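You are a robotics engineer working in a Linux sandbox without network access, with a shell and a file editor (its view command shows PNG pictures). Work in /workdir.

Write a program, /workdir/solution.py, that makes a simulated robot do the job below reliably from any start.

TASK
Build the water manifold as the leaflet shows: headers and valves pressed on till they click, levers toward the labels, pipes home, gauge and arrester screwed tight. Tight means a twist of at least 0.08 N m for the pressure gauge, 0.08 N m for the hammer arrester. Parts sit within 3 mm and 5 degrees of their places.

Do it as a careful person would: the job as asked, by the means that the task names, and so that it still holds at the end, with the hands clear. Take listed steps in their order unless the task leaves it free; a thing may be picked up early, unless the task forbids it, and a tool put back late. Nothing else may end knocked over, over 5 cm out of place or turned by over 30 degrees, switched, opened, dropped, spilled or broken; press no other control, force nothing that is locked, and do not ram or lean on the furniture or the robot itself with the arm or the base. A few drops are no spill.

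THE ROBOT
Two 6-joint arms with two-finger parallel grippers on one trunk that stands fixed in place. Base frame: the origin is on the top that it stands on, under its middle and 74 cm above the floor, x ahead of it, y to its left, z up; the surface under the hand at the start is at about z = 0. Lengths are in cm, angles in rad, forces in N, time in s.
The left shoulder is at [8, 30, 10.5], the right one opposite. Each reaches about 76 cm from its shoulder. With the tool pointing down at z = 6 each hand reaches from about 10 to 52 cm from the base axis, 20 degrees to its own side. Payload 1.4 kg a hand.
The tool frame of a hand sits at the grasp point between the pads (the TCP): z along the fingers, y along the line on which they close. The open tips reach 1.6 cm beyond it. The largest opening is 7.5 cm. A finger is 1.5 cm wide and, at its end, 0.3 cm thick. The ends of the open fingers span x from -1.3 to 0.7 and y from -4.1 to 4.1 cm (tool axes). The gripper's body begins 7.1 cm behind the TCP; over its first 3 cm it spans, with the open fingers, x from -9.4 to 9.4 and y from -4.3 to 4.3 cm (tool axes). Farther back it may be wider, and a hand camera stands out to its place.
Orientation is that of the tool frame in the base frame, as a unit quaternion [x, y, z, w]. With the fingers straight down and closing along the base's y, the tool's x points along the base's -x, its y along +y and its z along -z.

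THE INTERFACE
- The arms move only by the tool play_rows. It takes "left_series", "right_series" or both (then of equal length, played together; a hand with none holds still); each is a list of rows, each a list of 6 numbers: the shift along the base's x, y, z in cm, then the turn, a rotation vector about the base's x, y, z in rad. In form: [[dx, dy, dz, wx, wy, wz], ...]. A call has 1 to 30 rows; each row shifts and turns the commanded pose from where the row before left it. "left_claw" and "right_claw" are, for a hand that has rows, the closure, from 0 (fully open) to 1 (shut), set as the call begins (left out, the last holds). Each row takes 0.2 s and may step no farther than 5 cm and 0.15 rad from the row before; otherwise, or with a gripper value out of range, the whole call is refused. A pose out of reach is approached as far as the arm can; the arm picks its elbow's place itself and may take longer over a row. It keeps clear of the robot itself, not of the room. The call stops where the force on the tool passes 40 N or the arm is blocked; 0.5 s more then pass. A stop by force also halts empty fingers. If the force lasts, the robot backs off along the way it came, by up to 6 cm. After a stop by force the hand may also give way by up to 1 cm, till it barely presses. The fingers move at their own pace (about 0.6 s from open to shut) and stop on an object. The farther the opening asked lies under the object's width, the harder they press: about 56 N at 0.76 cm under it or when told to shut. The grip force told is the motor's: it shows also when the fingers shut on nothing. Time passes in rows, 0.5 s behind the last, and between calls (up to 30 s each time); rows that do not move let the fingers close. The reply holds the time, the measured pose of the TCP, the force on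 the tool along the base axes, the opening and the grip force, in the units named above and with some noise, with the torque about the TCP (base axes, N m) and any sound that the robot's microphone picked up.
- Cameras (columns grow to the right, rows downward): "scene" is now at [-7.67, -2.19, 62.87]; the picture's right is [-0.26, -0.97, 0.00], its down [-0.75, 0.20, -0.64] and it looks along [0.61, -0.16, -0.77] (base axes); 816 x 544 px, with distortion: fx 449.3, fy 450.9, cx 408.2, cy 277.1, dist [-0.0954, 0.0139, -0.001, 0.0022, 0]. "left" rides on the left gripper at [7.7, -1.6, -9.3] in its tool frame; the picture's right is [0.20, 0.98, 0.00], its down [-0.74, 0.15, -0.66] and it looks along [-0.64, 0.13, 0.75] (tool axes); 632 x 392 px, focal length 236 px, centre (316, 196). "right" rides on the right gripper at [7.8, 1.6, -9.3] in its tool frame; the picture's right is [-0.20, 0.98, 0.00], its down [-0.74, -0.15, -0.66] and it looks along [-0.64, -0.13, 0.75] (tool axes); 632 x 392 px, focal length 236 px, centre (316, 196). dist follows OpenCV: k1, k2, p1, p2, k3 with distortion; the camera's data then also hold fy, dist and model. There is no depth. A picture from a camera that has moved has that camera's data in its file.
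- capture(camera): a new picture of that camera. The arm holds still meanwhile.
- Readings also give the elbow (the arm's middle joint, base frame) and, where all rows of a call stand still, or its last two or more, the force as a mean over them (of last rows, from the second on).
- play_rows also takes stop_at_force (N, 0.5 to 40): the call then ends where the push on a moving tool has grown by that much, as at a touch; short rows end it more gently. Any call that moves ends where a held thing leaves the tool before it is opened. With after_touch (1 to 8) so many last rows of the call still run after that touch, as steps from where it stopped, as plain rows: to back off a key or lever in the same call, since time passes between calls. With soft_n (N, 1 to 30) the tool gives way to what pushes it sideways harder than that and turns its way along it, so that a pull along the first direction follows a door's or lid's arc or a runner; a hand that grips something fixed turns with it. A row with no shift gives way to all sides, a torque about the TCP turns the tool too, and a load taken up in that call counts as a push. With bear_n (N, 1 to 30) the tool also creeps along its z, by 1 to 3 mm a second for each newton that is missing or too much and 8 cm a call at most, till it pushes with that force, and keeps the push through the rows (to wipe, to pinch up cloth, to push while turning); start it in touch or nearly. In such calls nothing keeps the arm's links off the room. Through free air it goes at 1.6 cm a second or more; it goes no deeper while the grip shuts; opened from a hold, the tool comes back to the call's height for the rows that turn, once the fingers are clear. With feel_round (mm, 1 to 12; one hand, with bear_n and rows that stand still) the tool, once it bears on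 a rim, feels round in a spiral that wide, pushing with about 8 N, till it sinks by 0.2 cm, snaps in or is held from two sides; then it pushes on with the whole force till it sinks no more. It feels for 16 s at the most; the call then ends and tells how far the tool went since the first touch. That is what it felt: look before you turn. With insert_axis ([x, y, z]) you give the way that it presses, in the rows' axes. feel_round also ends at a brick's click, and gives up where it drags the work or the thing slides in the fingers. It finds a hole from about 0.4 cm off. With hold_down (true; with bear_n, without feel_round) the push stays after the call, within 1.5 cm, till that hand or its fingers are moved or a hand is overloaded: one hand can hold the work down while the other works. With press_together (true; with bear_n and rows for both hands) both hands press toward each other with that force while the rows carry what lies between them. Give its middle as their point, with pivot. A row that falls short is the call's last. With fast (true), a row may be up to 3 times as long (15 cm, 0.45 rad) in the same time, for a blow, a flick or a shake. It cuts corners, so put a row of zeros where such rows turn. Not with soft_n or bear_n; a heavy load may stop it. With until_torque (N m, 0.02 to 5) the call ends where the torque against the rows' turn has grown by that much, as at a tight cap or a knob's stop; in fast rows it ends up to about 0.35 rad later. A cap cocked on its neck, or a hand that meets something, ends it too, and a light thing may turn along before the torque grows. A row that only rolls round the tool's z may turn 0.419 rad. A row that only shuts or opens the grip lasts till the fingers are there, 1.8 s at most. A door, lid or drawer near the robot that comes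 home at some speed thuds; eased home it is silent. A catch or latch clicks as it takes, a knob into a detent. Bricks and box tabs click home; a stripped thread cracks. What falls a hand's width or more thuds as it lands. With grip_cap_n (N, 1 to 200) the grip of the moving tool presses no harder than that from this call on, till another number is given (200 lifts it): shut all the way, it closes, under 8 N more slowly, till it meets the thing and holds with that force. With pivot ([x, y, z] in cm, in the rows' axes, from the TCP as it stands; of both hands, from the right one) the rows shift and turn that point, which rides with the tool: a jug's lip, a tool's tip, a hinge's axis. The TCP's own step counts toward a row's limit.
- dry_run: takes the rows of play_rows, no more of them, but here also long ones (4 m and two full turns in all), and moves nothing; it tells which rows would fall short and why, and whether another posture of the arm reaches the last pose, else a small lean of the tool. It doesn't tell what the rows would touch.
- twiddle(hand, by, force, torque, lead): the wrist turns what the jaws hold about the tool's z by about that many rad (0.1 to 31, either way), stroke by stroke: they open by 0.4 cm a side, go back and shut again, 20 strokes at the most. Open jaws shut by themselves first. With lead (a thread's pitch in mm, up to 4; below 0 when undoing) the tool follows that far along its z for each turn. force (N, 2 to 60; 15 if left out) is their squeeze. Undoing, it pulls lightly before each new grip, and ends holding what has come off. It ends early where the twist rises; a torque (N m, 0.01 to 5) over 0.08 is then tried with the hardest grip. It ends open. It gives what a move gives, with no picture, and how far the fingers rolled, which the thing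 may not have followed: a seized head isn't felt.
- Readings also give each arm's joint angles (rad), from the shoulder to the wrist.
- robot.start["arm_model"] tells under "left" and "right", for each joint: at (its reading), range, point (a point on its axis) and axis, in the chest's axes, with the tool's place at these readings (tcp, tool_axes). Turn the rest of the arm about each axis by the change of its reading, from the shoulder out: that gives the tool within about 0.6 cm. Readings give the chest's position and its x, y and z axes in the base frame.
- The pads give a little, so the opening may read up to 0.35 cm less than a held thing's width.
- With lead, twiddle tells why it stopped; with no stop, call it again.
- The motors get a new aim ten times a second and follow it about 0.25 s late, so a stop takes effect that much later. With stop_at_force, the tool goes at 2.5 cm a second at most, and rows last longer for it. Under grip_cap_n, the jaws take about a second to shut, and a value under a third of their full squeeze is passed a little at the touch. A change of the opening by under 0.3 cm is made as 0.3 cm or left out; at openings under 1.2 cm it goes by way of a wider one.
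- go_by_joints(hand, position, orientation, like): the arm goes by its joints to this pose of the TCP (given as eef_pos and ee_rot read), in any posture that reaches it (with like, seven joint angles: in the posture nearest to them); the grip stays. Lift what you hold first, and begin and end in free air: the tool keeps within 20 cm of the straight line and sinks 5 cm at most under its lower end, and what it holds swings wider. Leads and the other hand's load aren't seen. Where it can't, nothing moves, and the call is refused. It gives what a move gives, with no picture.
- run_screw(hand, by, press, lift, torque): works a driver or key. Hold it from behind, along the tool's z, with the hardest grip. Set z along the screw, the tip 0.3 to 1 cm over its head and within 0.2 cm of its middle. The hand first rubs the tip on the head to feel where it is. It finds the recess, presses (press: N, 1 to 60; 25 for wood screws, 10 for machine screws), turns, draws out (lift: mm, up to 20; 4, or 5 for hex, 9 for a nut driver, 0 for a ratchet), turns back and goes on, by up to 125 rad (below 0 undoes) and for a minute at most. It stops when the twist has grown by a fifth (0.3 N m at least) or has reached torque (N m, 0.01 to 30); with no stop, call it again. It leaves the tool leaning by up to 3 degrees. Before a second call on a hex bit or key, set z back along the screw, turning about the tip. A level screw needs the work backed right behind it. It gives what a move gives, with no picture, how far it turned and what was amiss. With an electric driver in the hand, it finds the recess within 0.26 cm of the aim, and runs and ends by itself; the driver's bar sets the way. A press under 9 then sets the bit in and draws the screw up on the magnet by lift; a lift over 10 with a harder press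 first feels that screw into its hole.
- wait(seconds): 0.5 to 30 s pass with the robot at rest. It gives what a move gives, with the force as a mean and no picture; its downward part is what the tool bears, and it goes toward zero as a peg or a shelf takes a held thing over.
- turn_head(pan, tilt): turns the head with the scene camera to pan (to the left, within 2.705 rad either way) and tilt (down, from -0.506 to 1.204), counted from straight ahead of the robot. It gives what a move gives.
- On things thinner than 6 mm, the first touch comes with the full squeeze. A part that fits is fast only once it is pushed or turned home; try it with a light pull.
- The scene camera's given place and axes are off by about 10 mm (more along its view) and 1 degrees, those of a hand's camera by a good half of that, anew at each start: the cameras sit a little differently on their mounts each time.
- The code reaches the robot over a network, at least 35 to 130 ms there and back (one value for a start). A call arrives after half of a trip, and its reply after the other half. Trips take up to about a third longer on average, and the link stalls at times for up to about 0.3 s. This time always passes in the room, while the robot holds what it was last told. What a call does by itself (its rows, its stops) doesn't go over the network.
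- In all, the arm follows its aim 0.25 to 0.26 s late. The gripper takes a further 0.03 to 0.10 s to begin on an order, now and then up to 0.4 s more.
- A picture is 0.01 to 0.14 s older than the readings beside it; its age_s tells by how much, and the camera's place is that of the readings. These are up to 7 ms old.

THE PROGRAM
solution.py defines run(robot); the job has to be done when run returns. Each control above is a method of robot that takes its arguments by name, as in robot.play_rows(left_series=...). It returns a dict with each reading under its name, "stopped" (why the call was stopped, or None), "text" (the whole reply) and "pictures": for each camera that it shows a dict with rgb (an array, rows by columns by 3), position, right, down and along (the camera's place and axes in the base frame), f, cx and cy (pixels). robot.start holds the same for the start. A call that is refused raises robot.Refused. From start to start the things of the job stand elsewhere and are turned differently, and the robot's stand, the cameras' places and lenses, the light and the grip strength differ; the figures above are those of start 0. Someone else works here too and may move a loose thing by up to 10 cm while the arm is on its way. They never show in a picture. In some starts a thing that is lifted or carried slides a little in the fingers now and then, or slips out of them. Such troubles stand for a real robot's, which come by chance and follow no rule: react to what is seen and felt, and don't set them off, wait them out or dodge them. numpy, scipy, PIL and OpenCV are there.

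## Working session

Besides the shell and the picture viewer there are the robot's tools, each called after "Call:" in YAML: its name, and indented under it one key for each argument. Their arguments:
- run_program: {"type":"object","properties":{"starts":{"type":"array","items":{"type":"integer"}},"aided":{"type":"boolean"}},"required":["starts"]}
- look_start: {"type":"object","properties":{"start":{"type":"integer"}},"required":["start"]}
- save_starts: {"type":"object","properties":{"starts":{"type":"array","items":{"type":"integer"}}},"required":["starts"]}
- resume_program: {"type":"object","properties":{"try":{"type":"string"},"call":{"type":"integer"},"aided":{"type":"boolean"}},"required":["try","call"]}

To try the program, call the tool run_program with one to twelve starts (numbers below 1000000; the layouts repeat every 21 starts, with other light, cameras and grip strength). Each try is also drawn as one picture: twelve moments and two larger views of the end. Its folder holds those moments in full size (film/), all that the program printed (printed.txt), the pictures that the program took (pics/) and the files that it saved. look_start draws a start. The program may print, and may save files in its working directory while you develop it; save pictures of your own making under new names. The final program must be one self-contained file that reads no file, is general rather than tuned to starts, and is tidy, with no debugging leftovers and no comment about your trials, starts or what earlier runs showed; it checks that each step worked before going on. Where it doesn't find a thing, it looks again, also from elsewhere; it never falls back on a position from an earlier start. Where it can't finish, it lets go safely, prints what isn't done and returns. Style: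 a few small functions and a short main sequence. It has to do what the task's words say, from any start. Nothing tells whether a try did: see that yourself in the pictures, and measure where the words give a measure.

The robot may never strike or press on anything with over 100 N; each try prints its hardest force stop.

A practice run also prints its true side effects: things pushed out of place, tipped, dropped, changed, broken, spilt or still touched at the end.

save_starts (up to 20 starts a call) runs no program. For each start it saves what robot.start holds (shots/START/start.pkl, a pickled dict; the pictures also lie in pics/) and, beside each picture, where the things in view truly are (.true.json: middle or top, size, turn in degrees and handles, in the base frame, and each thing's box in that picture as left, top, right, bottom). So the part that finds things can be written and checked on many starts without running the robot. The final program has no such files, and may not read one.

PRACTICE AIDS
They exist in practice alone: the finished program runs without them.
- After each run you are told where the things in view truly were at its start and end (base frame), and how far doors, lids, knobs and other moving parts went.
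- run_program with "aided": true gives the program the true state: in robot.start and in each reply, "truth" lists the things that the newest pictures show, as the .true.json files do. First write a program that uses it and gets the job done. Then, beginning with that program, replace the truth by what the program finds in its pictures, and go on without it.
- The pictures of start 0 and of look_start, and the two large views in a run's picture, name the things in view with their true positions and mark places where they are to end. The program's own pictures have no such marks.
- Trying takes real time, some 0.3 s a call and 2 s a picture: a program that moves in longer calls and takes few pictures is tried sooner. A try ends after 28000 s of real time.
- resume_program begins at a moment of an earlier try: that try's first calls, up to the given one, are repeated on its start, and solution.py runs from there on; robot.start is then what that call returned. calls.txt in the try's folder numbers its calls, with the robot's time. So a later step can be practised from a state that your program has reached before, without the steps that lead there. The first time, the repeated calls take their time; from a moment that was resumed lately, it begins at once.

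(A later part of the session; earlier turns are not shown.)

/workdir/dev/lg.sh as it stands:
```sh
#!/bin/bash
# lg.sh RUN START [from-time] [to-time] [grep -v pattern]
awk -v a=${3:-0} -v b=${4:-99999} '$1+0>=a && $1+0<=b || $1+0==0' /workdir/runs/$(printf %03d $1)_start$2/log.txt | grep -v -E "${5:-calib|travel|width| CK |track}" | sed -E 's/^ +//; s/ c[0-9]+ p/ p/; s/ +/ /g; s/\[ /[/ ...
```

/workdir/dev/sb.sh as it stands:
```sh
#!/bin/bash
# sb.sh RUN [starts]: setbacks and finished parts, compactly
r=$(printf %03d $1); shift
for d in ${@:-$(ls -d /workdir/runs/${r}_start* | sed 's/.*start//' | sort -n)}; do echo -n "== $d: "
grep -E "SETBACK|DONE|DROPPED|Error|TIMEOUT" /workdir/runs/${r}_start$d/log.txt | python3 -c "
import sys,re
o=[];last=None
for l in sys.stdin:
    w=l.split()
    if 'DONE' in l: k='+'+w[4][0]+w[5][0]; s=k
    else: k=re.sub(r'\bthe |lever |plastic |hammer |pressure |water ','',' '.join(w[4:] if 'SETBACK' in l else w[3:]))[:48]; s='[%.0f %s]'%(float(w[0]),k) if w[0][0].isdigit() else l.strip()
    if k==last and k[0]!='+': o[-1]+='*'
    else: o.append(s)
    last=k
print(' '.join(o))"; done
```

Call:
run_program:
  starts: [30,10,17,22,23,25,26,27,29,32,33,37]
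  aided: true

```text
start 30: the program ran to its end; ended at 3859 s after 1361 calls; force stops 0; side effects: none; picture: runs/026_start30/film.png
truly, at the start (base frame, cm): blue plastic pipe middle [40.8, -35.0, 5.4], turned -90.0 degrees; blue plastic pipe middle [40.8, -41.0, 5.4], turned -90.0 degrees; blue plastic pipe middle [40.8, -47.0, 5.4], turned -90.0 degrees; white plastic pipe middle [47.8, -35.0, 5.4], turned -90.0 degrees; red plastic pipe middle [47.8, -41.0, 5.4], turned -90.0 degrees; red plastic pipe middle [47.8, -47.0, 5.4], turned -90.0 degrees; cold water header middle [36.1, 13.5, 3.7], turned 0.0 degrees; pressure gauge middle [21.9, 30.0, 3.2], turned -15.0 degrees; blue lever valve middle [17.5, -14.9, 1.7], turned -127.0 degrees; blue lever valve middle [23.3, -20.0, 2.1], turned 131.0 degrees; blue lever valve middle [17.8, -24.9, 1.3], turned 174.0 degrees; blue lever valve middle [35.9, -34.2, 2.0], turned -53.0 degrees; hot water header middle [38.6, 27.3, 2.5], turned -87.0 degrees; hammer arrester middle [45.9, 28.1, 2.2], turned -39.0 degrees; red lever valve middle [53.3, -51.3, 1.9], turned 40.0 degrees; red lever valve middle [37.9, -52.8, 2.0], turned 89.0 degrees
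truly, at the end (base frame, cm): blue plastic pipe middle [32.8, -1.2, 14.3], turned -79.0 degrees; blue plastic pipe middle [32.8, -6.7, 14.3], turned -132.0 degrees; blue plastic pipe middle [32.8, -12.2, 14.3], turned -92.0 degrees; white plastic pipe middle [32.8, -17.7, 14.3], turned -122.0 degrees; red plastic pipe middle [42.8, -6.7, 14.3], turned 41.0 degrees; red plastic pipe middle [42.8, -1.2, 14.3], turned -126.0 degrees; cold water header middle [32.8, -9.5, 4.6], turned -90.0 degrees; pressure gauge middle [32.8, -24.0, 7.3], turned -18.0 degrees; blue lever valve middle [32.3, -6.7, 8.6], turned -90.0 degrees; blue lever valve middle [32.3, -1.2, 8.6], turned -89.0 degrees; blue lever valve middle [32.3, -17.7, 8.6], turned -90.0 degrees; blue lever valve middle [32.3, -12.2, 8.6], turned -89.0 degrees; hot water header middle [42.8, -4.0, 4.6], turned -90.0 degrees; hammer arrester middle [42.8, -13.0, 9.8], turned 147.0 degrees; red lever valve middle [42.3, -6.7, 8.6], turned -90.0 degrees; red lever valve middle [42.3, -1.2, 8.6], turned -90.0 degrees
The manifold is built.

start 10: the program ran to its end; ended at 2086 s after 747 calls; force stops 0; side effects: none; picture: runs/026_start10/film.png
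truly, at the start (base frame, cm): blue plastic pipe middle [40.8, -35.0, 5.4], turned -90.0 degrees; blue plastic pipe middle [40.8, -41.0, 5.4], turned -90.0 degrees; blue plastic pipe middle [40.8, -47.0, 5.4], turned -90.0 degrees; white plastic pipe middle [47.8, -35.0, 5.4], turned -90.0 degrees; red plastic pipe middle [47.8, -41.0, 5.4], turned -90.0 degrees; red plastic pipe middle [47.8, -47.0, 5.4], turned -90.0 degrees; cold water header middle [36.1, 13.5, 3.7], turned 0.0 degrees; pressure gauge middle [23.2, 28.4, 3.2], turned -8.0 degrees; blue lever valve middle [15.0, -33.8, 1.1], turned -166.0 degrees; blue lever valve middle [25.1, -55.0, 1.8], turned -148.0 degrees; blue lever valve middle [18.0, -50.6, 1.3], turned -180.0 degrees; blue lever valve middle [31.3, -34.0, 4.3], turned -90.0 degrees; hot water header middle [48.0, 31.8, 2.4], turned -110.0 degrees; hammer arrester middle [39.9, 27.3, 2.2], turned -6.0 degrees; red lever valve middle [34.2, -54.3, 1.7], turned -83.0 degrees; red lever valve middle [52.5, -50.5, 2.0], turned -7.0 degrees
truly, at the end (base frame, cm): blue plastic pipe middle [40.8, -35.0, 5.4], turned -90.0 degrees; blue plastic pipe middle [40.8, -41.0, 5.4], turned -90.0 degrees; blue plastic pipe middle [40.8, -47.0, 5.4], turned -90.0 degrees; white plastic pipe middle [47.8, -35.0, 5.4], turned -90.0 degrees; red plastic pipe middle [47.9, -41.0, 5.4], turned -92.0 degrees; red plastic pipe middle [47.8, -47.0, 5.4], turned -90.0 degrees; cold water header middle [32.8, -9.5, 4.6], turned -90.0 degrees; pressure gauge middle [32.8, -24.0, 7.4], turned -43.0 degrees; blue lever valve middle [15.0, -33.8, 1.1], turned -166.0 degrees; blue lever valve middle [25.2, -55.1, 1.7], turned -150.0 degrees; blue lever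 valve middle [18.0, -50.6, 1.3], turned -180.0 degrees; blue lever valve middle [31.3, -34.0, 4.3], turned -90.0 degrees; hot water header middle [42.8, -4.0, 4.6], turned -90.0 degrees; hammer arrester middle [42.8, -13.0, 9.8], turned -128.0 degrees; red lever valve middle [42.3, -1.2, 8.6], turned -89.0 degrees; red lever valve middle [53.4, -50.6, 1.8], turned 0.0 degrees
nch.done, step)), 16 * len(step))
                           ~~~~~~~^^^^^^^^^^^^^
  File "solution.py", line 2042, in advance
    if step and _S.t - _S.last > 700: LOG('TIMEOUT'); raise KeyboardInterrupt
                                                      ^^^^^^^^^^^^^^^^^^^^^^^
KeyboardInterrupt

start 17: the program ran to its end; ended at 1075 s after 538 calls; force stops 0; side effects: none; picture: runs/026_start17/film.png
truly, at the start (base frame, cm): blue plastic pipe middle [40.8, -35.0, 5.4], turned -90.0 degrees; blue plastic pipe middle [40.8, -41.0, 5.4], turned -90.0 degrees; blue plastic pipe middle [40.8, -47.0, 5.4], turned -90.0 degrees; white plastic pipe middle [47.8, -35.0, 5.4], turned -90.0 degrees; red plastic pipe middle [47.8, -41.0, 5.4], turned -90.0 degrees; red plastic pipe middle [47.8, -47.0, 5.4], turned -90.0 degrees; cold water header middle [36.1, 13.5, 3.7], turned 0.0 degrees; pressure gauge middle [24.6, 30.8, 3.2], turned 48.0 degrees; blue lever valve middle [16.9, -21.4, 1.6], turned 118.0 degrees; blue lever valve middle [28.3, -54.0, 1.7], turned -96.0 degrees; blue lever valve middle [29.3, -46.8, 2.0], turned -42.0 degrees; blue lever valve middle [36.5, -33.2, 2.0], turned -36.0 degrees; hot water header middle [36.1, 20.5, 3.7], turned 0.0 degrees; hammer arrester middle [41.2, 25.1, 2.2], turned -90.0 degrees; red lever valve middle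 [43.9, -52.3, 2.0], turned 96.0 degrees; red lever valve middle [38.1, -51.1, 2.0], turned 3.0 degrees
truly, at the end (base frame, cm): blue plastic pipe middle [40.8, -35.0, 5.4], turned -90.0 degrees; blue plastic pipe middle [40.8, -41.0, 5.4], turned -90.0 degrees; blue plastic pipe middle [40.8, -47.0, 5.4], turned -90.0 degrees; white plastic pipe middle [47.8, -35.0, 5.4], turned -90.0 degrees; red plastic pipe middle [47.8, -41.0, 5.4], turned -90.0 degrees; red plastic pipe middle [47.8, -47.0, 5.4], turned -90.0 degrees; cold water header middle [32.8, -9.5, 4.6], turned -90.0 degrees; pressure gauge middle [24.6, 30.8, 3.2], turned 48.0 degrees; blue lever valve middle [16.8, -21.4, 1.6], turned 117.0 degrees; blue lever valve middle [28.3, -54.0, 1.7], turned -96.0 degrees; blue lever valve middle [29.3, -46.8, 2.0], turned -42.0 degrees; blue lever valve middle [36.5, -33.2, 2.0], turned -36.0 degrees; hot water header middle [42.8, -4.0, 4.6], turned -90.0 degrees; hammer arrester middle [41.2, -21.8, 3.1], turned 7.0 degrees; red lever valve middle [43.9, -52.3, 2.0], turned 96.0 degrees; red lever valve middle [38.1, -51.1, 2.0], turned 3.0 degrees
nch.done, step)), 16 * len(step))
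                           ~~~~~~~^^^^^^^^^^^^^
  File "solution.py", line 2042, in advance
    if step and _S.t - _S.last > 700: LOG('TIMEOUT'); raise KeyboardInterrupt
                                                      ^^^^^^^^^^^^^^^^^^^^^^^
KeyboardInterrupt

start 22: the program ran to its end; ended at 4046 s after 1427 calls; force stops 0; side effects: none; picture: runs/026_start22/film.png
truly, at the start (base frame, cm): blue plastic pipe middle [40.8, -35.0, 5.4], turned -90.0 degrees; blue plastic pipe middle [40.8, -41.0, 5.4], turned -90.0 degrees; blue plastic pipe middle [40.8, -47.0, 5.4], turned -90.0 degrees; white plastic pipe middle [47.8, -35.0, 5.4], turned -90.0 degrees; red plastic pipe middle [47.8, -41.0, 5.4], turned -90.0 degrees; red plastic pipe middle [47.8, -47.0, 5.4], turned -90.0 degrees; cold water header middle [36.1, 13.5, 3.7], turned 0.0 degrees; pressure gauge middle [23.2, 28.1, 3.2], turned 112.0 degrees; blue lever valve middle [14.5, -53.8, 1.1], turned -149.0 degrees; blue lever valve middle [14.4, -19.5, 1.1], turned -106.0 degrees; blue lever valve middle [24.8, -50.6, 2.0], turned 62.0 degrees; blue lever valve middle [47.4, -30.9, 2.0], turned -87.0 degrees; hot water header middle [36.1, 20.5, 3.7], turned 0.0 degrees; hammer arrester middle [47.3, 31.3, 2.2], turned -50.0 degrees; red lever valve middle [33.8, -42.4, 2.0], turned 133.0 degrees; red lever valve middle [47.1, -57.5, 1.3], turned -42.0 degrees
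truly, at the end (base frame, cm): blue plastic pipe middle [32.8, -1.2, 14.3], turned -28.0 degrees; blue plastic pipe middle [32.7, -6.7, 14.3], turned -129.0 degrees; blue plastic pipe middle [32.7, -12.2, 14.3], turned -143.0 degrees; white plastic pipe middle [32.8, -17.7, 14.3], turned -80.0 degrees; red plastic pipe middle [42.8, -6.7, 14.3], turned 21.0 degrees; red plastic pipe middle [42.7, -1.2, 14.3], turned -94.0 degrees; cold water header middle [32.8, -9.5, 4.6], turned -90.0 degrees; pressure gauge middle [32.8, -24.0, 7.4], turned 54.0 degrees; blue lever valve middle [32.2, -12.2, 8.6], turned -88.0 degrees; blue lever valve middle [32.2, -6.7, 8.6], turned -88.0 degrees; blue lever valve middle [32.2, -1.2, 8.6], turned -90.0 degrees; blue lever valve middle [32.2, -17.7, 8.6], turned -88.0 degrees; hot water header middle [42.8, -4.0, 4.6], turned -90.0 degrees; hammer arrester middle [42.8, -13.0, 9.8], turned -46.0 degrees; red lever valve middle [42.2, -1.2, 8.6], turned -88.0 degrees; red lever valve middle [42.3, -6.7, 8.6], turned -89.0 degrees
The manifold is built.

start 23: the program ran to its end; ended at 1404 s after 518 calls; force stops 0; side effects: pipe arrester on the floor; picture: runs/026_start23/film.png
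truly, at the start (base frame, cm): blue plastic pipe middle [40.8, -35.0, 5.4], turned -90.0 degrees; blue plastic pipe middle [40.8, -41.0, 5.4], turned -90.0 degrees; blue plastic pipe middle [40.8, -47.0, 5.4], turned -90.0 degrees; white plastic pipe middle [47.8, -35.0, 5.4], turned -90.0 degrees; red plastic pipe middle [47.8, -41.0, 5.4], turned -90.0 degrees; red plastic pipe middle [47.8, -47.0, 5.4], turned -90.0 degrees; cold water header middle [36.1, 13.5, 3.7], turned 0.0 degrees; pressure gauge middle [27.5, 25.8, 3.2], turned -90.0 degrees; blue lever valve middle [16.9, -21.3, 1.6], turned -166.0 degrees; blue lever valve middle [16.8, -53.6, 1.1], turned -12.0 degrees; blue lever valve middle [30.6, -37.4, 2.0], turned 66.0 degrees; blue lever valve middle [31.3, -34.0, 4.3], turned -90.0 degrees; hot water header middle [46.1, 19.1, 2.5], turned 5.0 degrees; hammer arrester middle [39.0, 32.2, 2.2], turned 81.0 degrees; red lever valve middle [45.6, -52.5, 2.0], turned -104.0 degrees; red lever valve middle [37.7, -55.2, 1.7], turned -135.0 degrees
truly, at the end (base frame, cm): blue plastic pipe middle [40.8, -35.0, 5.4], turned -90.0 degrees; blue plastic pipe middle [40.8, -41.0, 5.4], turned -90.0 degrees; blue plastic pipe middle [40.8, -47.0, 5.4], turned -90.0 degrees; white plastic pipe middle [47.8, -35.0, 5.4], turned -90.0 degrees; red plastic pipe middle [47.8, -41.0, 5.4], turned -90.0 degrees; red plastic pipe middle [47.8, -47.0, 5.4], turned -90.0 degrees; cold water header middle [32.8, -9.5, 4.6], turned -90.0 degrees; pressure gauge middle [32.7, -24.0, 7.4], turned -128.0 degrees; blue lever valve middle [16.9, -21.3, 1.6], turned -166.0 degrees; blue lever valve middle [16.8, -53.6, 1.1], turned -12.0 degrees; blue lever valve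 middle [30.6, -37.4, 2.0], turned 66.0 degrees; blue lever valve middle [31.3, -34.0, 4.3], turned -90.0 degrees; hot water header middle [42.8, -4.0, 4.6], turned -90.0 degrees; red lever valve middle [45.6, -52.5, 2.0], turned -104.0 degrees; red lever valve middle [37.7, -55.3, 1.7], turned -136.0 degrees
Stopped: the fingers missed the hammer arrester
Not done: hammer arrester, red lever valve, red lever valve, blue lever valve, blue lever valve, blue lever valve, blue lever valve, red plastic pipe, red plastic pipe, blue plastic pipe, blue plastic pipe, blue plastic pipe, white plastic pipe

start 25: the program ran to its end; ended at 3568 s after 1311 calls; force stops 0; side effects: none; picture: runs/026_start25/film.png
truly, at the start (base frame, cm): blue plastic pipe middle [40.8, -35.0, 5.4], turned -90.0 degrees; blue plastic pipe middle [40.8, -41.0, 5.4], turned -90.0 degrees; blue plastic pipe middle [40.8, -47.0, 5.4], turned -90.0 degrees; white plastic pipe middle [47.8, -35.0, 5.4], turned -90.0 degrees; red plastic pipe middle [47.8, -41.0, 5.4], turned -90.0 degrees; red plastic pipe middle [47.8, -47.0, 5.4], turned -90.0 degrees; cold water header middle [34.6, 13.5, 3.7], turned 4.0 degrees; pressure gauge middle [30.3, 28.5, 3.2], turned -90.0 degrees; blue lever valve middle [31.0, -50.3, 2.0], turned 67.0 degrees; blue lever valve middle [20.2, -57.1, 1.5], turned -33.0 degrees; blue lever valve middle [18.5, -19.6, 1.9], turned -145.0 degrees; blue lever valve middle [31.3, -34.0, 4.3], turned -90.0 degrees; hot water header middle [36.1, 20.5, 3.7], turned 0.0 degrees; hammer arrester middle [51.1, 24.2, 2.1], turned -103.0 degrees; red lever valve middle [53.6, -51.7, 2.0], turned 73.0 degrees; red lever valve middle [38.1, -53.6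, 1.8], turned -93.0 degrees
truly, at the end (base frame, cm): blue plastic pipe middle [32.7, -6.7, 14.3], turned -105.0 degrees; blue plastic pipe middle [32.7, -1.2, 14.3], turned -58.0 degrees; blue plastic pipe middle [32.7, -12.2, 14.3], turned -87.0 degrees; white plastic pipe middle [32.7, -17.7, 14.3], turned -151.0 degrees; red plastic pipe middle [42.8, -6.8, 14.3], turned -52.0 degrees; red plastic pipe middle [42.7, -1.3, 14.3], turned -63.0 degrees; cold water header middle [32.8, -9.5, 4.6], turned -90.0 degrees; pressure gauge middle [32.8, -24.0, 7.4], turned 178.0 degrees; blue lever valve middle [32.2, -17.7, 8.6], turned -89.0 degrees; blue lever valve middle [32.2, -12.2, 8.6], turned -89.0 degrees; blue lever valve middle [32.2, -1.2, 8.6], turned -90.0 degrees; blue lever valve middle [32.2, -6.7, 8.6], turned -89.0 degrees; hot water header middle [42.8, -4.0, 4.6], turned -90.0 degrees; hammer arrester middle [42.8, -13.0, 9.8], turned -153.0 degrees; red lever valve middle [42.2, -6.7, 8.6], turned -89.0 degrees; red lever valve middle [42.2, -1.3, 8.6], turned -89.0 degrees
The manifold is built.

start 26: the program ran to its end; ended at 1520 s after 562 calls; force stops 0; side effects: pipe gauge on the floor; pipe gauge broken; picture: runs/026_start26/film.png
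truly, at the start (base frame, cm): blue plastic pipe middle [40.8, -35.0, 5.4], turned -90.0 degrees; blue plastic pipe middle [40.8, -41.0, 5.4], turned -90.0 degrees; blue plastic pipe middle [40.8, -47.0, 5.4], turned -90.0 degrees; white plastic pipe middle [47.8, -35.0, 5.4], turned -90.0 degrees; red plastic pipe middle [47.8, -41.0, 5.4], turned -90.0 degrees; red plastic pipe middle [47.8, -47.0, 5.4], turned -90.0 degrees; cold water header middle [36.1, 13.5, 3.7], turned 0.0 degrees; pressure gauge middle [31.0, 30.5, 3.2], turned -45.0 degrees; blue lever valve middle [20.3, -18.0, 2.0], turned 171.0 degrees; blue lever valve middle [22.3, -36.0, 2.0], turned 0.0 degrees; blue lever valve middle [30.7, -56.0, 1.1], turned -95.0 degrees; blue lever valve middle [31.3, -34.0, 4.3], turned -90.0 degrees; hot water header middle [31.6, 21.6, 2.5], turned -173.0 degrees; hammer arrester middle [44.2, 28.7, 2.1], turned 90.0 degrees; red lever valve middle [43.6, -55.1, 1.3], turned -82.0 degrees; red lever valve middle [35.9, -37.2, 2.0], turned -178.0 degrees
truly, at the end (base frame, cm): white plastic pipe middle [47.8, -35.0, 5.4], turned -90.0 degrees; red plastic pipe middle [47.8, -41.0, 5.4], turned -90.0 degrees; red plastic pipe middle [47.8, -47.0, 5.4], turned -90.0 degrees; cold water header middle [32.8, -9.5, 4.6], turned -90.0 degrees; blue lever valve middle [20.3, -18.0, 2.0], turned 171.0 degrees; blue lever valve middle [22.3, -36.0, 2.0], turned 0.0 degrees; blue lever valve middle [30.7, -56.0, 1.1], turned -95.0 degrees; blue lever valve middle [31.3, -34.0, 4.3], turned -90.0 degrees; hot water header middle [42.8, -4.0, 4.6], turned -90.0 degrees; hammer arrester middle [42.8, -13.0, 9.8], turned 113.0 degrees; red lever valve middle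 [35.9, -37.1, 2.0], turned -178.0 degrees; plumbing parts board middle [36.3, -10.0, 1.4], turned -90.0 degrees; manifold mounting plate middle [36.3, -10.0, 2.7], turned -90.0 degrees
nch.done, step)), 16 * len(step))
                           ~~~~~~~^^^^^^^^^^^^^
  File "solution.py", line 2042, in advance
    if step and _S.t - _S.last > 700: LOG('TIMEOUT'); raise KeyboardInterrupt
                                                      ^^^^^^^^^^^^^^^^^^^^^^^
KeyboardInterrupt

start 27: the program ran to its end; ended at 2093 s after 714 calls; force stops 0; side effects: pipe valve5 is still touched; picture: runs/026_start27/film.png
truly, at the start (base frame, cm): blue plastic pipe middle [40.8, -35.0, 5.4], turned -90.0 degrees; blue plastic pipe middle [40.8, -41.0, 5.4], turned -90.0 degrees; blue plastic pipe middle [40.8, -47.0, 5.4], turned -90.0 degrees; white plastic pipe middle [47.8, -35.0, 5.4], turned -90.0 degrees; red plastic pipe middle [47.8, -41.0, 5.4], turned -90.0 degrees; red plastic pipe middle [47.8, -47.0, 5.4], turned -90.0 degrees; cold water header middle [36.1, 13.5, 3.7], turned 0.0 degrees; pressure gauge middle [27.2, 29.1, 3.2], turned -175.0 degrees; blue lever valve middle [18.4, -24.9, 1.7], turned -175.0 degrees; blue lever valve middle [16.4, -16.9, 1.1], turned 8.0 degrees; blue lever valve middle [25.8, -55.9, 1.1], turned 71.0 degrees; blue lever valve middle [36.2, -32.8, 2.0], turned 165.0 degrees; hot water header middle [36.1, 20.5, 3.7], turned 0.0 degrees; hammer arrester middle [52.1, 26.9, 2.1], turned -88.0 degrees; red lever valve middle [33.9, -40.6, 2.0], turned 137.0 degrees; red lever valve middle [52.0, -34.9, 2.1], turned -172.0 degrees
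truly, at the end (base frame, cm): blue plastic pipe middle [40.8, -35.0, 5.4], turned -90.0 degrees; blue plastic pipe middle [40.8, -41.0, 5.4], turned -90.0 degrees; blue plastic pipe middle [40.8, -47.0, 5.4], turned -90.0 degrees; white plastic pipe middle [22.9, -10.2, 5.4], turned 179.0 degrees; red plastic pipe middle [47.8, -41.0, 5.4], turned -90.0 degrees; red plastic pipe middle [47.8, -47.0, 5.4], turned -90.0 degrees; cold water header middle [32.8, -9.5, 4.6], turned -90.0 degrees; pressure gauge middle [32.8, -24.0, 7.4], turned 81.0 degrees; blue lever valve middle [15.0, -30.5, 1.1], turned 179.0 degrees; blue lever valve middle [16.4, -16.9, 1.1], turned 8.0 degrees; blue lever valve middle [25.8, -55.9, 1.1], turned 71.0 degrees; blue lever valve middle [36.2, -32.8, 2.0], turned 165.0 degrees; hot water header middle [46.1, -23.7, 4.4], turned -16.0 degrees; hammer arrester middle [55.2, -25.4, 8.9], turned -62.0 degrees; red lever valve middle [43.7, -22.9, 8.6], turned -11.0 degrees; red lever valve middle [40.5, -7.7, 9.5], turned -86.0 degrees
nch.done, step)), 16 * len(step))
                           ~~~~~~~^^^^^^^^^^^^^
  File "solution.py", line 2042, in advance
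    if step and _S.t - _S.last > 700: LOG('TIMEOUT'); raise KeyboardInterrupt
                                                      ^^^^^^^^^^^^^^^^^^^^^^^
KeyboardInterrupt

start 29: the program ran to its end; ended at 3063 s after 1143 calls; force stops 0; side effects: none; picture: runs/026_start29/film.png
truly, at the start (base frame, cm): blue plastic pipe middle [40.8, -35.0, 5.4], turned -90.0 degrees; blue plastic pipe middle [40.8, -41.0, 5.4], turned -90.0 degrees; blue plastic pipe middle [40.8, -47.0, 5.4], turned -90.0 degrees; white plastic pipe middle [47.8, -35.0, 5.4], turned -90.0 degrees; red plastic pipe middle [47.8, -41.0, 5.4], turned -90.0 degrees; red plastic pipe middle [47.8, -47.0, 5.4], turned -90.0 degrees; cold water header middle [36.1, 13.5, 3.7], turned 0.0 degrees; pressure gauge middle [23.6, 21.3, 3.2], turned -46.0 degrees; blue lever valve middle [26.3, -36.1, 2.0], turned -6.0 degrees; blue lever valve middle [24.3, -55.7, 1.5], turned -98.0 degrees; blue lever valve middle [21.9, -45.6, 2.0], turned -117.0 degrees; blue lever valve middle [36.8, -34.3, 2.0], turned -6.0 degrees; hot water header middle [49.6, 23.4, 2.4], turned -174.0 degrees; hammer arrester middle [41.4, 31.8, 2.2], turned -119.0 degrees; red lever valve middle [36.4, -50.4, 2.0], turned -153.0 degrees; red lever valve middle [35.2, -40.0, 2.1], turned 54.0 degrees
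truly, at the end (base frame, cm): blue plastic pipe middle [32.7, -12.2, 14.3], turned -176.0 degrees; blue plastic pipe middle [32.8, -1.2, 14.3], turned -30.0 degrees; blue plastic pipe middle [32.8, -6.7, 14.3], turned -117.0 degrees; white plastic pipe middle [32.8, -17.7, 14.3], turned -154.0 degrees; red plastic pipe middle [42.8, -6.7, 14.3], turned 10.0 degrees; red plastic pipe middle [42.8, -1.2, 14.3], turned -98.0 degrees; cold water header middle [32.8, -9.5, 4.6], turned -90.0 degrees; pressure gauge middle [32.8, -24.0, 7.4], turned -138.0 degrees; blue lever valve middle [32.3, -6.7, 8.6], turned -91.0 degrees; blue lever valve middle [32.2, -12.2, 8.6], turned -90.0 degrees; blue lever valve middle [32.2, -17.7, 8.6], turned -90.0 degrees; blue lever valve middle [32.3, -1.2, 8.6], turned -90.0 degrees; hot water header middle [42.8, -4.0, 4.6], turned -90.0 degrees; hammer arrester middle [42.8, -13.0, 9.8], turned -124.0 degrees; red lever valve middle [42.3, -6.7, 8.6], turned -90.0 degrees; red lever valve middle [42.3, -1.2, 8.6], turned -92.0 degrees
The manifold is built.

start 32: the program ran to its end; ended at 3937 s after 1376 calls; force stops 0; side effects: none; picture: runs/026_start32/film.png
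truly, at the start (base frame, cm): blue plastic pipe middle [40.8, -35.0, 5.4], turned -90.0 degrees; blue plastic pipe middle [40.8, -41.0, 5.4], turned -90.0 degrees; blue plastic pipe middle [40.8, -47.0, 5.4], turned -90.0 degrees; white plastic pipe middle [47.8, -35.0, 5.4], turned -90.0 degrees; red plastic pipe middle [47.8, -41.0, 5.4], turned -90.0 degrees; red plastic pipe middle [47.8, -47.0, 5.4], turned -90.0 degrees; cold water header middle [36.1, 13.5, 3.7], turned 0.0 degrees; pressure gauge middle [21.5, 32.0, 3.2], turned 156.0 degrees; blue lever valve middle [28.0, -42.6, 2.0], turned -62.0 degrees; blue lever valve middle [17.5, -19.2, 1.7], turned 133.0 degrees; blue lever valve middle [27.8, -47.5, 2.0], turned 121.0 degrees; blue lever valve middle [50.5, -22.5, 2.0], turned 73.0 degrees; hot water header middle [36.1, 20.5, 3.7], turned 0.0 degrees; hammer arrester middle [50.8, 28.3, 2.1], turned -103.0 degrees; red lever valve middle [53.8, -43.8, 1.7], turned -7.0 degrees; red lever valve middle [41.7, -56.9, 1.5], turned -134.0 degrees
truly, at the end (base frame, cm): blue plastic pipe middle [30.0, -0.5, 6.1], turned -18.0 degrees; blue plastic pipe middle [24.3, 1.0, 2.2], turned -80.0 degrees; blue plastic pipe middle [29.6, -2.2, 6.1], turned -21.0 degrees; white plastic pipe middle [47.8, -34.9, 5.4], turned -92.0 degrees; red plastic pipe middle [40.6, -2.4, 4.4], turned -62.0 degrees; red plastic pipe middle [37.6, -1.1, 4.1], turned -83.0 degrees; cold water header middle [33.3, -6.9, 4.6], turned -91.0 degrees; pressure gauge middle [33.1, -21.4, 7.4], turned 18.0 degrees; blue lever valve middle [32.8, -4.2, 8.6], turned -92.0 degrees; blue lever valve middle [27.5, -17.9, 3.5], turned -70.0 degrees; blue lever valve middle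 [32.8, -9.6, 8.6], turned -91.0 degrees; blue lever valve middle [33.0, 1.7, 8.6], turned -120.0 degrees; hot water header middle [43.4, -1.6, 4.6], turned -90.0 degrees; hammer arrester middle [43.3, -10.6, 9.8], turned -166.0 degrees; red lever valve middle [42.9, -4.5, 8.6], turned -62.0 degrees; red lever valve middle [42.9, 1.4, 8.6], turned -118.0 degrees
nch.done, step)), 16 * len(step))
                           ~~~~~~~^^^^^^^^^^^^^
  File "solution.py", line 2042, in advance
    if step and _S.t - _S.last > 700: LOG('TIMEOUT'); raise KeyboardInterrupt
                                                      ^^^^^^^^^^^^^^^^^^^^^^^
KeyboardInterrupt

start 33: the program ran to its end; ended at 2077 s after 721 calls; force stops 0; side effects: none; picture: runs/026_start33/film.png
truly, at the start (base frame, cm): blue plastic pipe middle [40.8, -35.0, 5.4], turned -90.0 degrees; blue plastic pipe middle [40.8, -41.0, 5.4], turned -90.0 degrees; blue plastic pipe middle [40.8, -47.0, 5.4], turned -90.0 degrees; white plastic pipe middle [47.8, -35.0, 5.4], turned -90.0 degrees; red plastic pipe middle [47.8, -41.0, 5.4], turned -90.0 degrees; red plastic pipe middle [47.8, -47.0, 5.4], turned -90.0 degrees; cold water header middle [36.1, 13.5, 3.7], turned 0.0 degrees; pressure gauge middle [27.1, 24.0, 3.2], turned 155.0 degrees; blue lever valve middle [20.1, -14.1, 2.0], turned -98.0 degrees; blue lever valve middle [23.7, -56.2, 1.6], turned -166.0 degrees; blue lever valve middle [21.5, -32.8, 2.0], turned -85.0 degrees; blue lever valve middle [34.0, -32.5, 2.0], turned 16.0 degrees; hot water header middle [38.1, 32.6, 2.4], turned 94.0 degrees; hammer arrester middle [44.3, 32.2, 2.1], turned 9.0 degrees; red lever valve middle [52.1, -37.8, 2.0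], turned 160.0 degrees; red lever valve middle [35.0, -55.4, 1.5], turned -102.0 degrees
truly, at the end (base frame, cm): blue plastic pipe middle [40.8, -35.0, 5.4], turned -90.0 degrees; blue plastic pipe middle [40.8, -41.0, 5.4], turned -90.0 degrees; blue plastic pipe middle [40.8, -47.0, 5.4], turned -90.0 degrees; white plastic pipe middle [22.7, -24.9, 5.4], turned 2.0 degrees; red plastic pipe middle [22.2, 5.1, 5.4], turned -89.0 degrees; red plastic pipe middle [22.4, -4.9, 5.4], turned -90.0 degrees; cold water header middle [32.8, -9.5, 4.6], turned -90.0 degrees; pressure gauge middle [32.8, -24.0, 7.4], turned -41.0 degrees; blue lever valve middle [20.0, -14.1, 2.0], turned -100.0 degrees; blue lever valve middle [23.7, -56.2, 1.6], turned -167.0 degrees; blue lever valve middle [21.5, -32.7, 2.0], turned -86.0 degrees; blue lever valve middle [34.0, -32.5, 2.0], turned 16.0 degrees; hot water header middle [42.8, -4.0, 4.6], turned -90.0 degrees; hammer arrester middle [42.8, -13.0, 9.8], turned 136.0 degrees; red lever valve middle [61.0, -34.5, 1.1], turned 179.0 degrees; red lever valve middle [42.2, -1.2, 8.6], turned -91.0 degrees
Stopped: the red lever valve can't be gripped
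Not done: red lever valve, blue lever valve, blue lever valve, blue lever valve, blue lever valve, red plastic pipe, red plastic pipe, blue plastic pipe, blue plastic pipe, blue plastic pipe, white plastic pipe

start 37: the program ran to its end; ended at 1688 s after 634 calls; force stops 0; side effects: none; picture: runs/026_start37/film.png
truly, at the start (base frame, cm): blue plastic pipe middle [40.8, -35.0, 5.4], turned -90.0 degrees; blue plastic pipe middle [40.8, -41.0, 5.4], turned -90.0 degrees; blue plastic pipe middle [40.8, -47.0, 5.4], turned -90.0 degrees; white plastic pipe middle [47.8, -35.0, 5.4], turned -90.0 degrees; red plastic pipe middle [47.8, -41.0, 5.4], turned -90.0 degrees; red plastic pipe middle [47.8, -47.0, 5.4], turned -90.0 degrees; cold water header middle [36.1, 13.5, 3.7], turned 0.0 degrees; pressure gauge middle [27.1, 31.9, 3.2], turned 62.0 degrees; blue lever valve middle [16.1, -30.5, 1.5], turned 141.0 degrees; blue lever valve middle [17.1, -18.4, 1.3], turned 164.0 degrees; blue lever valve middle [19.8, -56.8, 1.1], turned -74.0 degrees; blue lever valve middle [33.9, -30.6, 2.0], turned 57.0 degrees; hot water header middle [36.1, 20.5, 3.7], turned 0.0 degrees; hammer arrester middle [46.1, 30.4, 2.2], turned 13.0 degrees; red lever valve middle [34.0, -55.4, 1.4], turned -90.0 degrees; red lever valve middle [45.4, -56.8, 1.5], turned -53.0 degrees
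truly, at the end (base frame, cm): blue plastic pipe middle [40.8, -35.0, 5.4], turned -90.0 degrees; blue plastic pipe middle [40.8, -41.0, 5.4], turned -90.0 degrees; blue plastic pipe middle [40.8, -47.0, 5.4], turned -90.0 degrees; white plastic pipe middle [47.8, -35.0, 5.4], turned -90.0 degrees; red plastic pipe middle [47.8, -41.0, 5.4], turned -90.0 degrees; red plastic pipe middle [47.8, -47.0, 5.4], turned -90.0 degrees; cold water header middle [32.8, -9.5, 4.6], turned -90.0 degrees; pressure gauge middle [32.8, -24.0, 7.4], turned -118.0 degrees; blue lever valve middle [16.0, -30.4, 1.4], turned 143.0 degrees; blue lever valve middle [22.5, 14.7, 2.0], turned -180.0 degrees; blue lever valve middle [19.8, -56.8, 1.1], turned -74.0 degrees; blue lever valve middle [33.9, -30.6, 2.0], turned 57.0 degrees; hot water header middle [42.8, -3.9, 4.6], turned -90.0 degrees; hammer arrester middle [42.8, -12.9, 9.7], turned 177.0 degrees; red lever valve middle [42.2, -6.6, 8.6], turned -89.0 degrees; red lever valve middle [42.3, -1.1, 8.6], turned -91.0 degrees
Stopped: no clear way for the right arm
Not done: blue lever valve, blue lever valve, blue lever valve, blue lever valve, red plastic pipe, red plastic pipe, blue plastic pipe, blue plastic pipe, blue plastic pipe, white plastic pipe
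```

```bash
cd /workdir/dev; ./sb.sh 26 | cut -c1-900; grep -H -E "FORCED|SHOVE" ../runs/026_*/log.txt | sed -E 's/.*_start//; s/\/log.txt: */ /; s/ +/ /g' | cut -c1-130
```

```text
== 10: +hw +cw +ha +ha +pg +pg +rl [1503 something is in fingers' way]* [1582 out of reach] [2086 TIMEOUT] if step and _S.t - _S.last > 700: LOG('TIMEOUT'); raise KeyboardInterrupt
== 17: +hw +cw [540 arrester didn't go in]*** [1074 arrester doesn't show on its seat] [1074 TIMEOUT] if step and _S.t - _S.last > 700: LOG('TIMEOUT'); raise KeyboardInterrupt
== 22: +hw +cw +ha +ha +pg +pg [1085 red valve isn't where it was]** +rl [1492 red valve isn't where it was]* +rl [1990 blue valve isn't where it was] [2020 something is in fingers' way] [2042 blue valve isn't where it was]* +bl [2372 something is in fingers' way]*** +bl [2845 something is in fingers' way] [2885 blue valve isn't where it was] +bl [3214 blue valve isn't where it was]** +bl +rp +rp +bp +bp +bp +wp
== 23: +hw +cw +pg +pg [1071 arrester isn't where it was] [1114 fingers missed arrester]**
== 25: [229 hot header isn't where it was] +hw +cw +ha +ha +pg +pg [1130 red valve isn't where it was]* +rl +rl +bl +bl [2619 blue valve isn't where it was]* +bl [2960 blue valve isn't where it was] +bl +rp +rp +bp +bp +bp +wp
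== 26: +hw +cw +ha +ha [917 stopped in row 12 (right hand): held thing left ] [918 DROPPED [35.34 -9.59 15.28]] [1504 no clear way for right arm]** [1519 gauge isn't where it was] [1519 TIMEOUT] if step and _S.t - _S.last > 700: LOG('TIMEOUT'); raise KeyboardInterrupt
== 27: +hw +cw +ha +ha +pg +pg [1066 red valve isn't where it was] +rl [1368 stopped in row 21 (right hand): held thing left ] [1368 red valve can't be gripped] [1447 red valve isn't where it was] [1844 stopped in row 3 (right hand): arm was blocked; ]* [1965 stopped in row 3 (right hand): arm was blocked (] [2093 stopped in row 3 (right hand): arm was blocked; ] [2093 TIMEOUT] if step and _S.t - _S.last > 700: LOG('TIMEOUT'); raise KeyboardInterrupt
== 29: +hw +cw +ha +ha +pg [1084 stopped in row 10 (right hand): held thing left ] +pg [1185 something is in fingers' way] [1282 red valve isn't where it was]* +rl +rl +bl [1972 something is in fingers' way] +bl +bl +bl +rp +rp +bp +bp +bp +wp
== 30: +hw +cw +ha +ha [886 gauge isn't where it was] +pg +pg [1388 red valve isn't where it was] +rl [1728 red valve isn't where it was]***** +rl [2322 blue valve isn't where it was] +bl [2503 blue valve isn't where it was]*** [2618 right hand doesn't get to its place] [2654 no clear way for right arm] [2704 blue valve isn't where it was] [2736 right hand doesn't get to its place] +bl +bl [3201 blue valve isn't where it was] +bl +rp +rp +bp +bp +bp +wp
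== 32: +hw +cw +ha +ha +pg [1093 stopped in row 10 (right hand): held thing left ] +pg +rl [1341 red valve can't be gripped] [1410 out of reach] [1451 red valve isn't where it was] [1451 red valve can't be gripped] [1570 out of reach] [1620 no clear way for right arm]*** [1746 red valve isn't where it was] +rl +bl [2432 blue valve isn't where it was] +bl [2695 stopped in row 6 (left hand): held thing left to] [2696 DROPPED [22.45 9.63 5.7 ]] [2713 blue valve isn't where it was]* +bl [3143 blue valve isn't where it was] +bl [3302 red pipe doesn't show on its seat]* [3564 blue pipe doesn't show on its seat]* [3751 left hand doesn't get to its place] [3866 blue pipe doesn't show on its seat] [3937 TIMEOUT] if step and _S.t - _S.last > 700: LOG('TIMEOUT'); raise KeyboardInterrupt
== 33: [267 left hand doesn't get to its place] +hw +cw +ha +ha [872 stopped in row 11 (right hand): held thing left ] [873 DROPPED [37. 9.73 16.69]] +pg +pg [1323 red valve isn't where it was] +rl [1499 red valve can't be gripped] [1657 red valve isn't where it was]* [1917 something is in fingers' way] [1971 stopped in row 8 (right hand): held thing left t] [1972 DROPPED [ 52.35 -39.49 14.09]] [2037 something is in fingers' way] [2042 red valve can't be gripped]
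== 37: +hw +cw +ha +ha [771 stopped in row 5 (right hand): held thing left t] [772 DROPPED [24.56 9.73 7.73]] +pg +pg +rl +rl [1688 no clear way for right arm]****************************************************************
10 444.2 c169 p53 FORCED hammer arrester [39.18 27.98 2.14]
10 444.2 c169 p53 SHOVE left [39.18 27.98 2.14] [-0.49 0.87 0. ] 7 [ 0. 0. -1.]
10 472.2 c178 p53 SHOVED True [36.23 33.21 2.14]
22 155.8 c52 p23 FORCED hot water header [35.97 19.62 3.92]
22 155.8 c52 p23 SHOVE left [35.97 19.62 3.92] [-0.87 -0.5 -0. ] 7 [ 0. 0. -1.]
22 187.5 c62 p23 SHOVED True [30.78 16.62 3.92]
23 425.8 c176 p52 FORCED hammer arrester [36.66 33.32 2.25]
23 425.8 c176 p52 SHOVE left [36.66 33.32 2.25] [0.86 0.51 0. ] 7 [ 0. 0. -1.]
23 452.9 c185 p52 SHOVED True [41.81 36.4 2.25]
25 2041.4 c727 p158 FORCED blue lever valve [ 21.7 -58.21 1.4 ]
25 2041.4 c727 p158 SHOVE right [ 21.7 -58.21 1.4 ] [0.87 0.49 0. ] 7 [ 0. 0. -1.]
25 2083.2 c737 p158 SHOVED True [ 26.94 -55.29 1.4 ]
27 1328.7 c494 p93 SHOVE right [ 52.17 -35.81 2.22] [ 0.49 -0.87 -0. ] 3 [ 0.24 -0.24 -0.94]
29 144.4 c50 p23 FORCED hot water header [51.62 23.87 2.18]
29 144.4 c50 p23 SHOVE left [51.62 23.87 2.18] [-0.01 -1. 0. ] 5 [ 0. 0. -1.]
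29 178.5 c60 p23 SHOVED True [51.6 19.87 2.18]
30 209.2 c65 p30 FORCED hot water header [38.21 26.03 2.63]
30 209.2 c65 p30 SHOVE left [38.21 26.03 2.63] [-0.5 0.87 0. ] 5 [ 0. 0. -1.]
30 235.9 c74 p30 SHOVED True [36.21 29.5 2.63]
32 1964.4 c691 p142 FORCED blue lever valve [ 17.64 -19.23 1.62]
32 1964.4 c691 p142 SHOVE right [ 17.64 -19.23 1.62] [ 0.01 1. -0. ] 7 [-0.24 0.24 -0.94]
32 2005.7 c700 p142 SHOVED True [ 17.7 -13.23 1.62]
33 171.8 c62 p25 FORCED hot water header [38.3 31.72 2.48]
33 171.8 c62 p25 SHOVE left [38.3 31.72 2.48] [-0.5 -0.87 0. ] 7 [ 0. 0. -1.]
33 204.6 c72 p25 SHOVED True [35.3 26.53 2.48]
37 155.5 c62 p23 FORCED hot water header [37.37 20.12 3.76]
37 155.5 c62 p23 SHOVE left [37.37 20.12 3.76] [ 0.86 -0.5 -0. ] 7 [ 0. 0. -1.]
37 182.6 c70 p23 SHOVED True [42.55 17.09 3.76]
```

```bash
cd /workdir/dev; F="calib| CK |track|settle|width|lineup|load|press|twist|idle"; W=160 ./lg.sh 26 37 1600 1690 "$F" | head -14; echo; W=160 ./lg.sh 26 10 1440 1720 "$F" | head -50
```

```text
1618.2 p112 travel right [17.78 -22.59 13.6 ] miss [-0.19 0.03 0.37|0.3 -0.5 -0.5]
1618.2 p113 update blue leve [18.6 -18.7 1.4] 0.86; blue leve [17.4 -30.7 1.4] 0.86
1618.2 p113 PLAN blue lever valve [18.56 -18.71 1.43] right steps 3 h[0. 0. 3.4] w7.5/7.5 tilt 4->40 to [25. -14. 2.] up0 cost 2.3
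1633.3 p113 travel right [17.79 -18.69 6.2 ] miss [-0.33 -0.03 0.28|0.6 0.2 0.2]
1633.3 p114 pre 0.97 [-0.13 0.08 0.09] [2.72 9.23 1.06]
1647.6 p115 held est-true [-0.24 -0.1 0.23] true [16.9, -18.4, 5.3] yaw 165.00 tilt 90
1647.6 p115 PLAN blue lever valve [18.22 -18.72 5.53] right steps 3 h[0. 0. 3.4] w7.5/7.5 tilt 14->40 to [25. 11. 2.] up0 cost 0.0
1675.2 p115 travel right [24.01 14.72 6.4 ] miss [-0.36 -0.06 -0.23|-0.1 1.3 -0.6]
1675.2 p116 held est-true [-0.1 0.01 0.43] true [22.2, 14.9, 5.2] yaw -175.00 tilt 89
1688.3 p116 PLAN blue lever valve [24.35 14.75 1.94] left steps 2 h[-0.5 -0.1 3.9] w5.4/5.4 tilt 36->54 to [24. -11. 1.] up1 cost 1.1
1688.3 p116 SETBACK no clear way for the right arm
1688.3 p116 PLAN blue lever valve [24.35 14.75 1.94] left steps 2 h[-0.5 -0.1 3.9] w5.4/5.4 tilt 36->54 to [24. -11. 1.] up1 cost 1.1
1688.3 p116 SETBACK no clear way for the right arm
1688.3 p116 PLAN blue lever valve [24.35 14.75 1.94] left steps 2 h[-0.5 -0.1 3.9] w5.4/5.4 tilt 36->54 to [24. -11. 1.] up1 cost 1.1

1440.1 p123 travel right [24.35 -30.01 18.31] miss [0.24 -0.22 0.04|-0.2 1.1 0.1]
1440.1 p124 update blue leve [13.6 -33.7 1.2] 0.63; blue leve [29.9 -33.9 4.3] 0.57
1447.1 p124 travel right [18.71 -48.77 18.55] miss [0.39 -0.09 0.28|-0.4 -0.0 0.7]
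1447.1 p125 update blue leve [16.1 -50.4 1.4] 0.82; blue leve [23.2 -55.1 1.8] 0.81
1454.4 p125 travel right [42.44 -49.29 18.31] miss [0.63 -0.26 -0.01|0.4 -0.1 0.4]
1454.4 p126 update blue leve [22.9 -55.2 1.6] 0.76; red lever [50.6 -50.7 2.2] 0.65; blue plas [39.1 -35.1 5.4] 0.76; blue plas [39. -40.7 5.4] 0.83; red plast 
1459.8 p126 travel right [51.09 -49.75 14.33] miss [0.47 -0.12 0.02|0.5 0.6 0.6]
1459.8 p127 update red lever [50.8 -50.7 2.3] 0.76; blue plas [39. -47. 5.4] 0.94
1459.8 p127 PLAN red lever valve [50.83 -50.75 2.25] right steps 2 h[0. 0. 5.4] w4.3/4.3 tilt 41->63 to [22. -0. 1.] up1 cost 2.7
1484.1 p127 travel right [47.82 -53.2 6.39] miss [0.34 -0.30 -0.30|-0.5 0.7 0.3]
1484.1 p128 pre 0.82 [0. 0.12 -0.18] [-1.27 -10.78 -0.23]
1503.0 p128 SETBACK something is in the fingers' way
1508.6 p128 travel right [46.59 -55.65 12.14] miss [0.46 0.10 0.16|0.6 -0.5 0.6]
1508.6 p129 update red lever [51. -50.8 2.3] 0.61; red plast [46.3 -40.9 5.4] 0.71; red plast [46.2 -46.8 5.4] 0.81
1508.6 p129 PLAN red lever valve [51. -50.82 2.25] right steps 2 h[0. 0. 5.4] w4.3/4.3 tilt 41->63 to [22. -0. 1.] up1 cost 4.4
1524.3 p129 travel right [48.18 -53.01 6.98] miss [0.49 0.02 0.29|0.3 -0.0 0.2]
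1524.3 p130 pre 0.88 [-0.09 0.19 -0.22] [-0.79 -9.35 0.19]
1545.4 p130 SETBACK something is in the fingers' way
1553.9 p130 travel right [46.28 -55.52 11.94] miss [0.08 0.22 0.01|0.7 -0.2 0.4]
1553.9 p131 update red lever [51.7 -50.9 2.1] 0.56; red plast [46.2 -41.1 5.4] 0.67; red plast [46. -46.9 5.4] 0.85
1553.9 p131 PLAN red lever valve [51.7 -50.94 2.08] right steps 3 h[0. 0. 1.5] w2.9/3.6 tilt 33->36 to [21. -21. 2.] up0 cost 3.0
1582.4 p131 travel right [51.78 -48.41 6.63] miss [0.03 0.27 -0.30|0.5 0.2 -0.2]
1582.4 p132 pre 0.85 [0.06 -0.06 0.18] [-1.09 12.89 0.45]
1582.4 p132 SETBACK out of reach
1588.7 p132 travel right [47.77 -48.24 17.28] miss [-0.02 -0.13 -0.19|-0.7 1.0 -0.5]
1588.7 p133 update red lever [51.6 -51.1 2.3] 0.69; blue plas [39.1 -47.2 5.4] 0.94; red plast [46.2 -47.1 5.4] 0.88; red plast [46.3 -41.1 5.4] 0.62
1588.7 p133 PLAN red lever valve [51.59 -51.08 2.34] NONE
1588.7 p133 PLAN red lever valve [51.59 -51.08 2.34] right steps 3 h[0. 0. 3.4] w7.5/7.5 tilt 16->41 to [23. -2. 2.] up0 cost 5.1
1588.7 p133 PLAN red lever valve [51.59 -51.08 2.34] NONE
1588.7 p133 PLAN red lever valve [51.59 -51.08 2.34] NONE
1588.7 p133 PLAN red lever valve [51.59 -51.08 2.34] right steps 3 h[0. 0. 3.4] w7.5/7.5 tilt 16->41 to [23. -2. 2.] up0 cost 5.2
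1588.7 p133 PLAN red lever valve [51.59 -51.08 2.34] NONE
1621.2 p133 travel right [38.76 -43.91 16.81] miss [0.19 -0.05 -0.17|-0.1 0.3 0.1]
1621.2 p134 update red plast [46.3 -47.1 5.4] 0.83; red lever [51.5 -50.8 1.5] 0.37; blue plas [39.3 -40.8 5.4] 0.86; red plast [46.4 -40.9 5.4] 0.67; blue plas
1638.0 p134 travel right [46.56 -55.89 10.86] miss [-0.15 -0.02 -0.50|0.0 0.9 -0.2]
1638.0 p135 update red plast [46.3 -40.8 5.4] 0.75; red plast [46.1 -46.7 5.4] 0.75; blue leve [51.6 -50.5 1.5] 0.49
1645.5 p135 travel right [3.26 -60.81 12.55] miss [0.14 0.25 -0.12|1.0 -0.0 -0.1]
1645.5 p136 update blue leve [13.5 -33.4 1.2] 0.64; blue leve [23.6 -55. 1.7] 0.60; blue plas [39.4 -47. 5.4] 0.84; red plast [46.5 -47.1 5.4] 0.78; blue plas [
1658.3 p136 travel right [14.95 -16.69 18.26] miss [0.37 0.26 0.20|0.8 -0.9 -0.3]
1658.3 p137 update 
1665.8 p137 travel right [19.7 -37.59 18.94] miss [0.18 -0.11 -0.13|-0.1 -0.5 0.0]
1665.8 p138 update blue leve [13.5 -33.6 1.2] 0.64; blue leve [16.3 -50.4 1.3] 0.63
1671.8 p138 travel right [15.76 -49.39 18.08] miss [0.08 0.16 -0.13|0.0 0.2 0.3]
1671.8 p139 update blue leve [23.4 -55.2 1.7] 0.78; blue leve [16.3 -50.5 1.4] 0.80
1678.8 p139 travel right [36.73 -53.34 18. ] miss [-0.09 0.07 -0.27|0.1 0.1 -0.4]
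1678.8 p140 update blue plas [39.4 -35. 5.4] 0.82; blue plas [39.3 -40.8 5.4] 0.92; blue leve [23.3 -55. 1.6] 0.78; blue plas [39.3 -46.9 5.4] 0.82
1685.6 p140 travel right [37.9 -39.2 18.17] miss [0.05 -0.15 -0.04|-0.0 -0.0 -0.6]
1685.6 p141 update blue plas [39.3 -46.7 5.4] 0.87; blue leve [29.8 -33.8 4.3] 0.59; red plast [46.2 -40.7 5.4] 0.68; white pla [46.2 -34.8 5.4] 0.69; blue plas
1692.3 p141 travel right [37.21 -17.4 17.55] miss [-0.03 0.11 -0.33|0.2 0.8 -0.2]
1692.3 p142 update 
```

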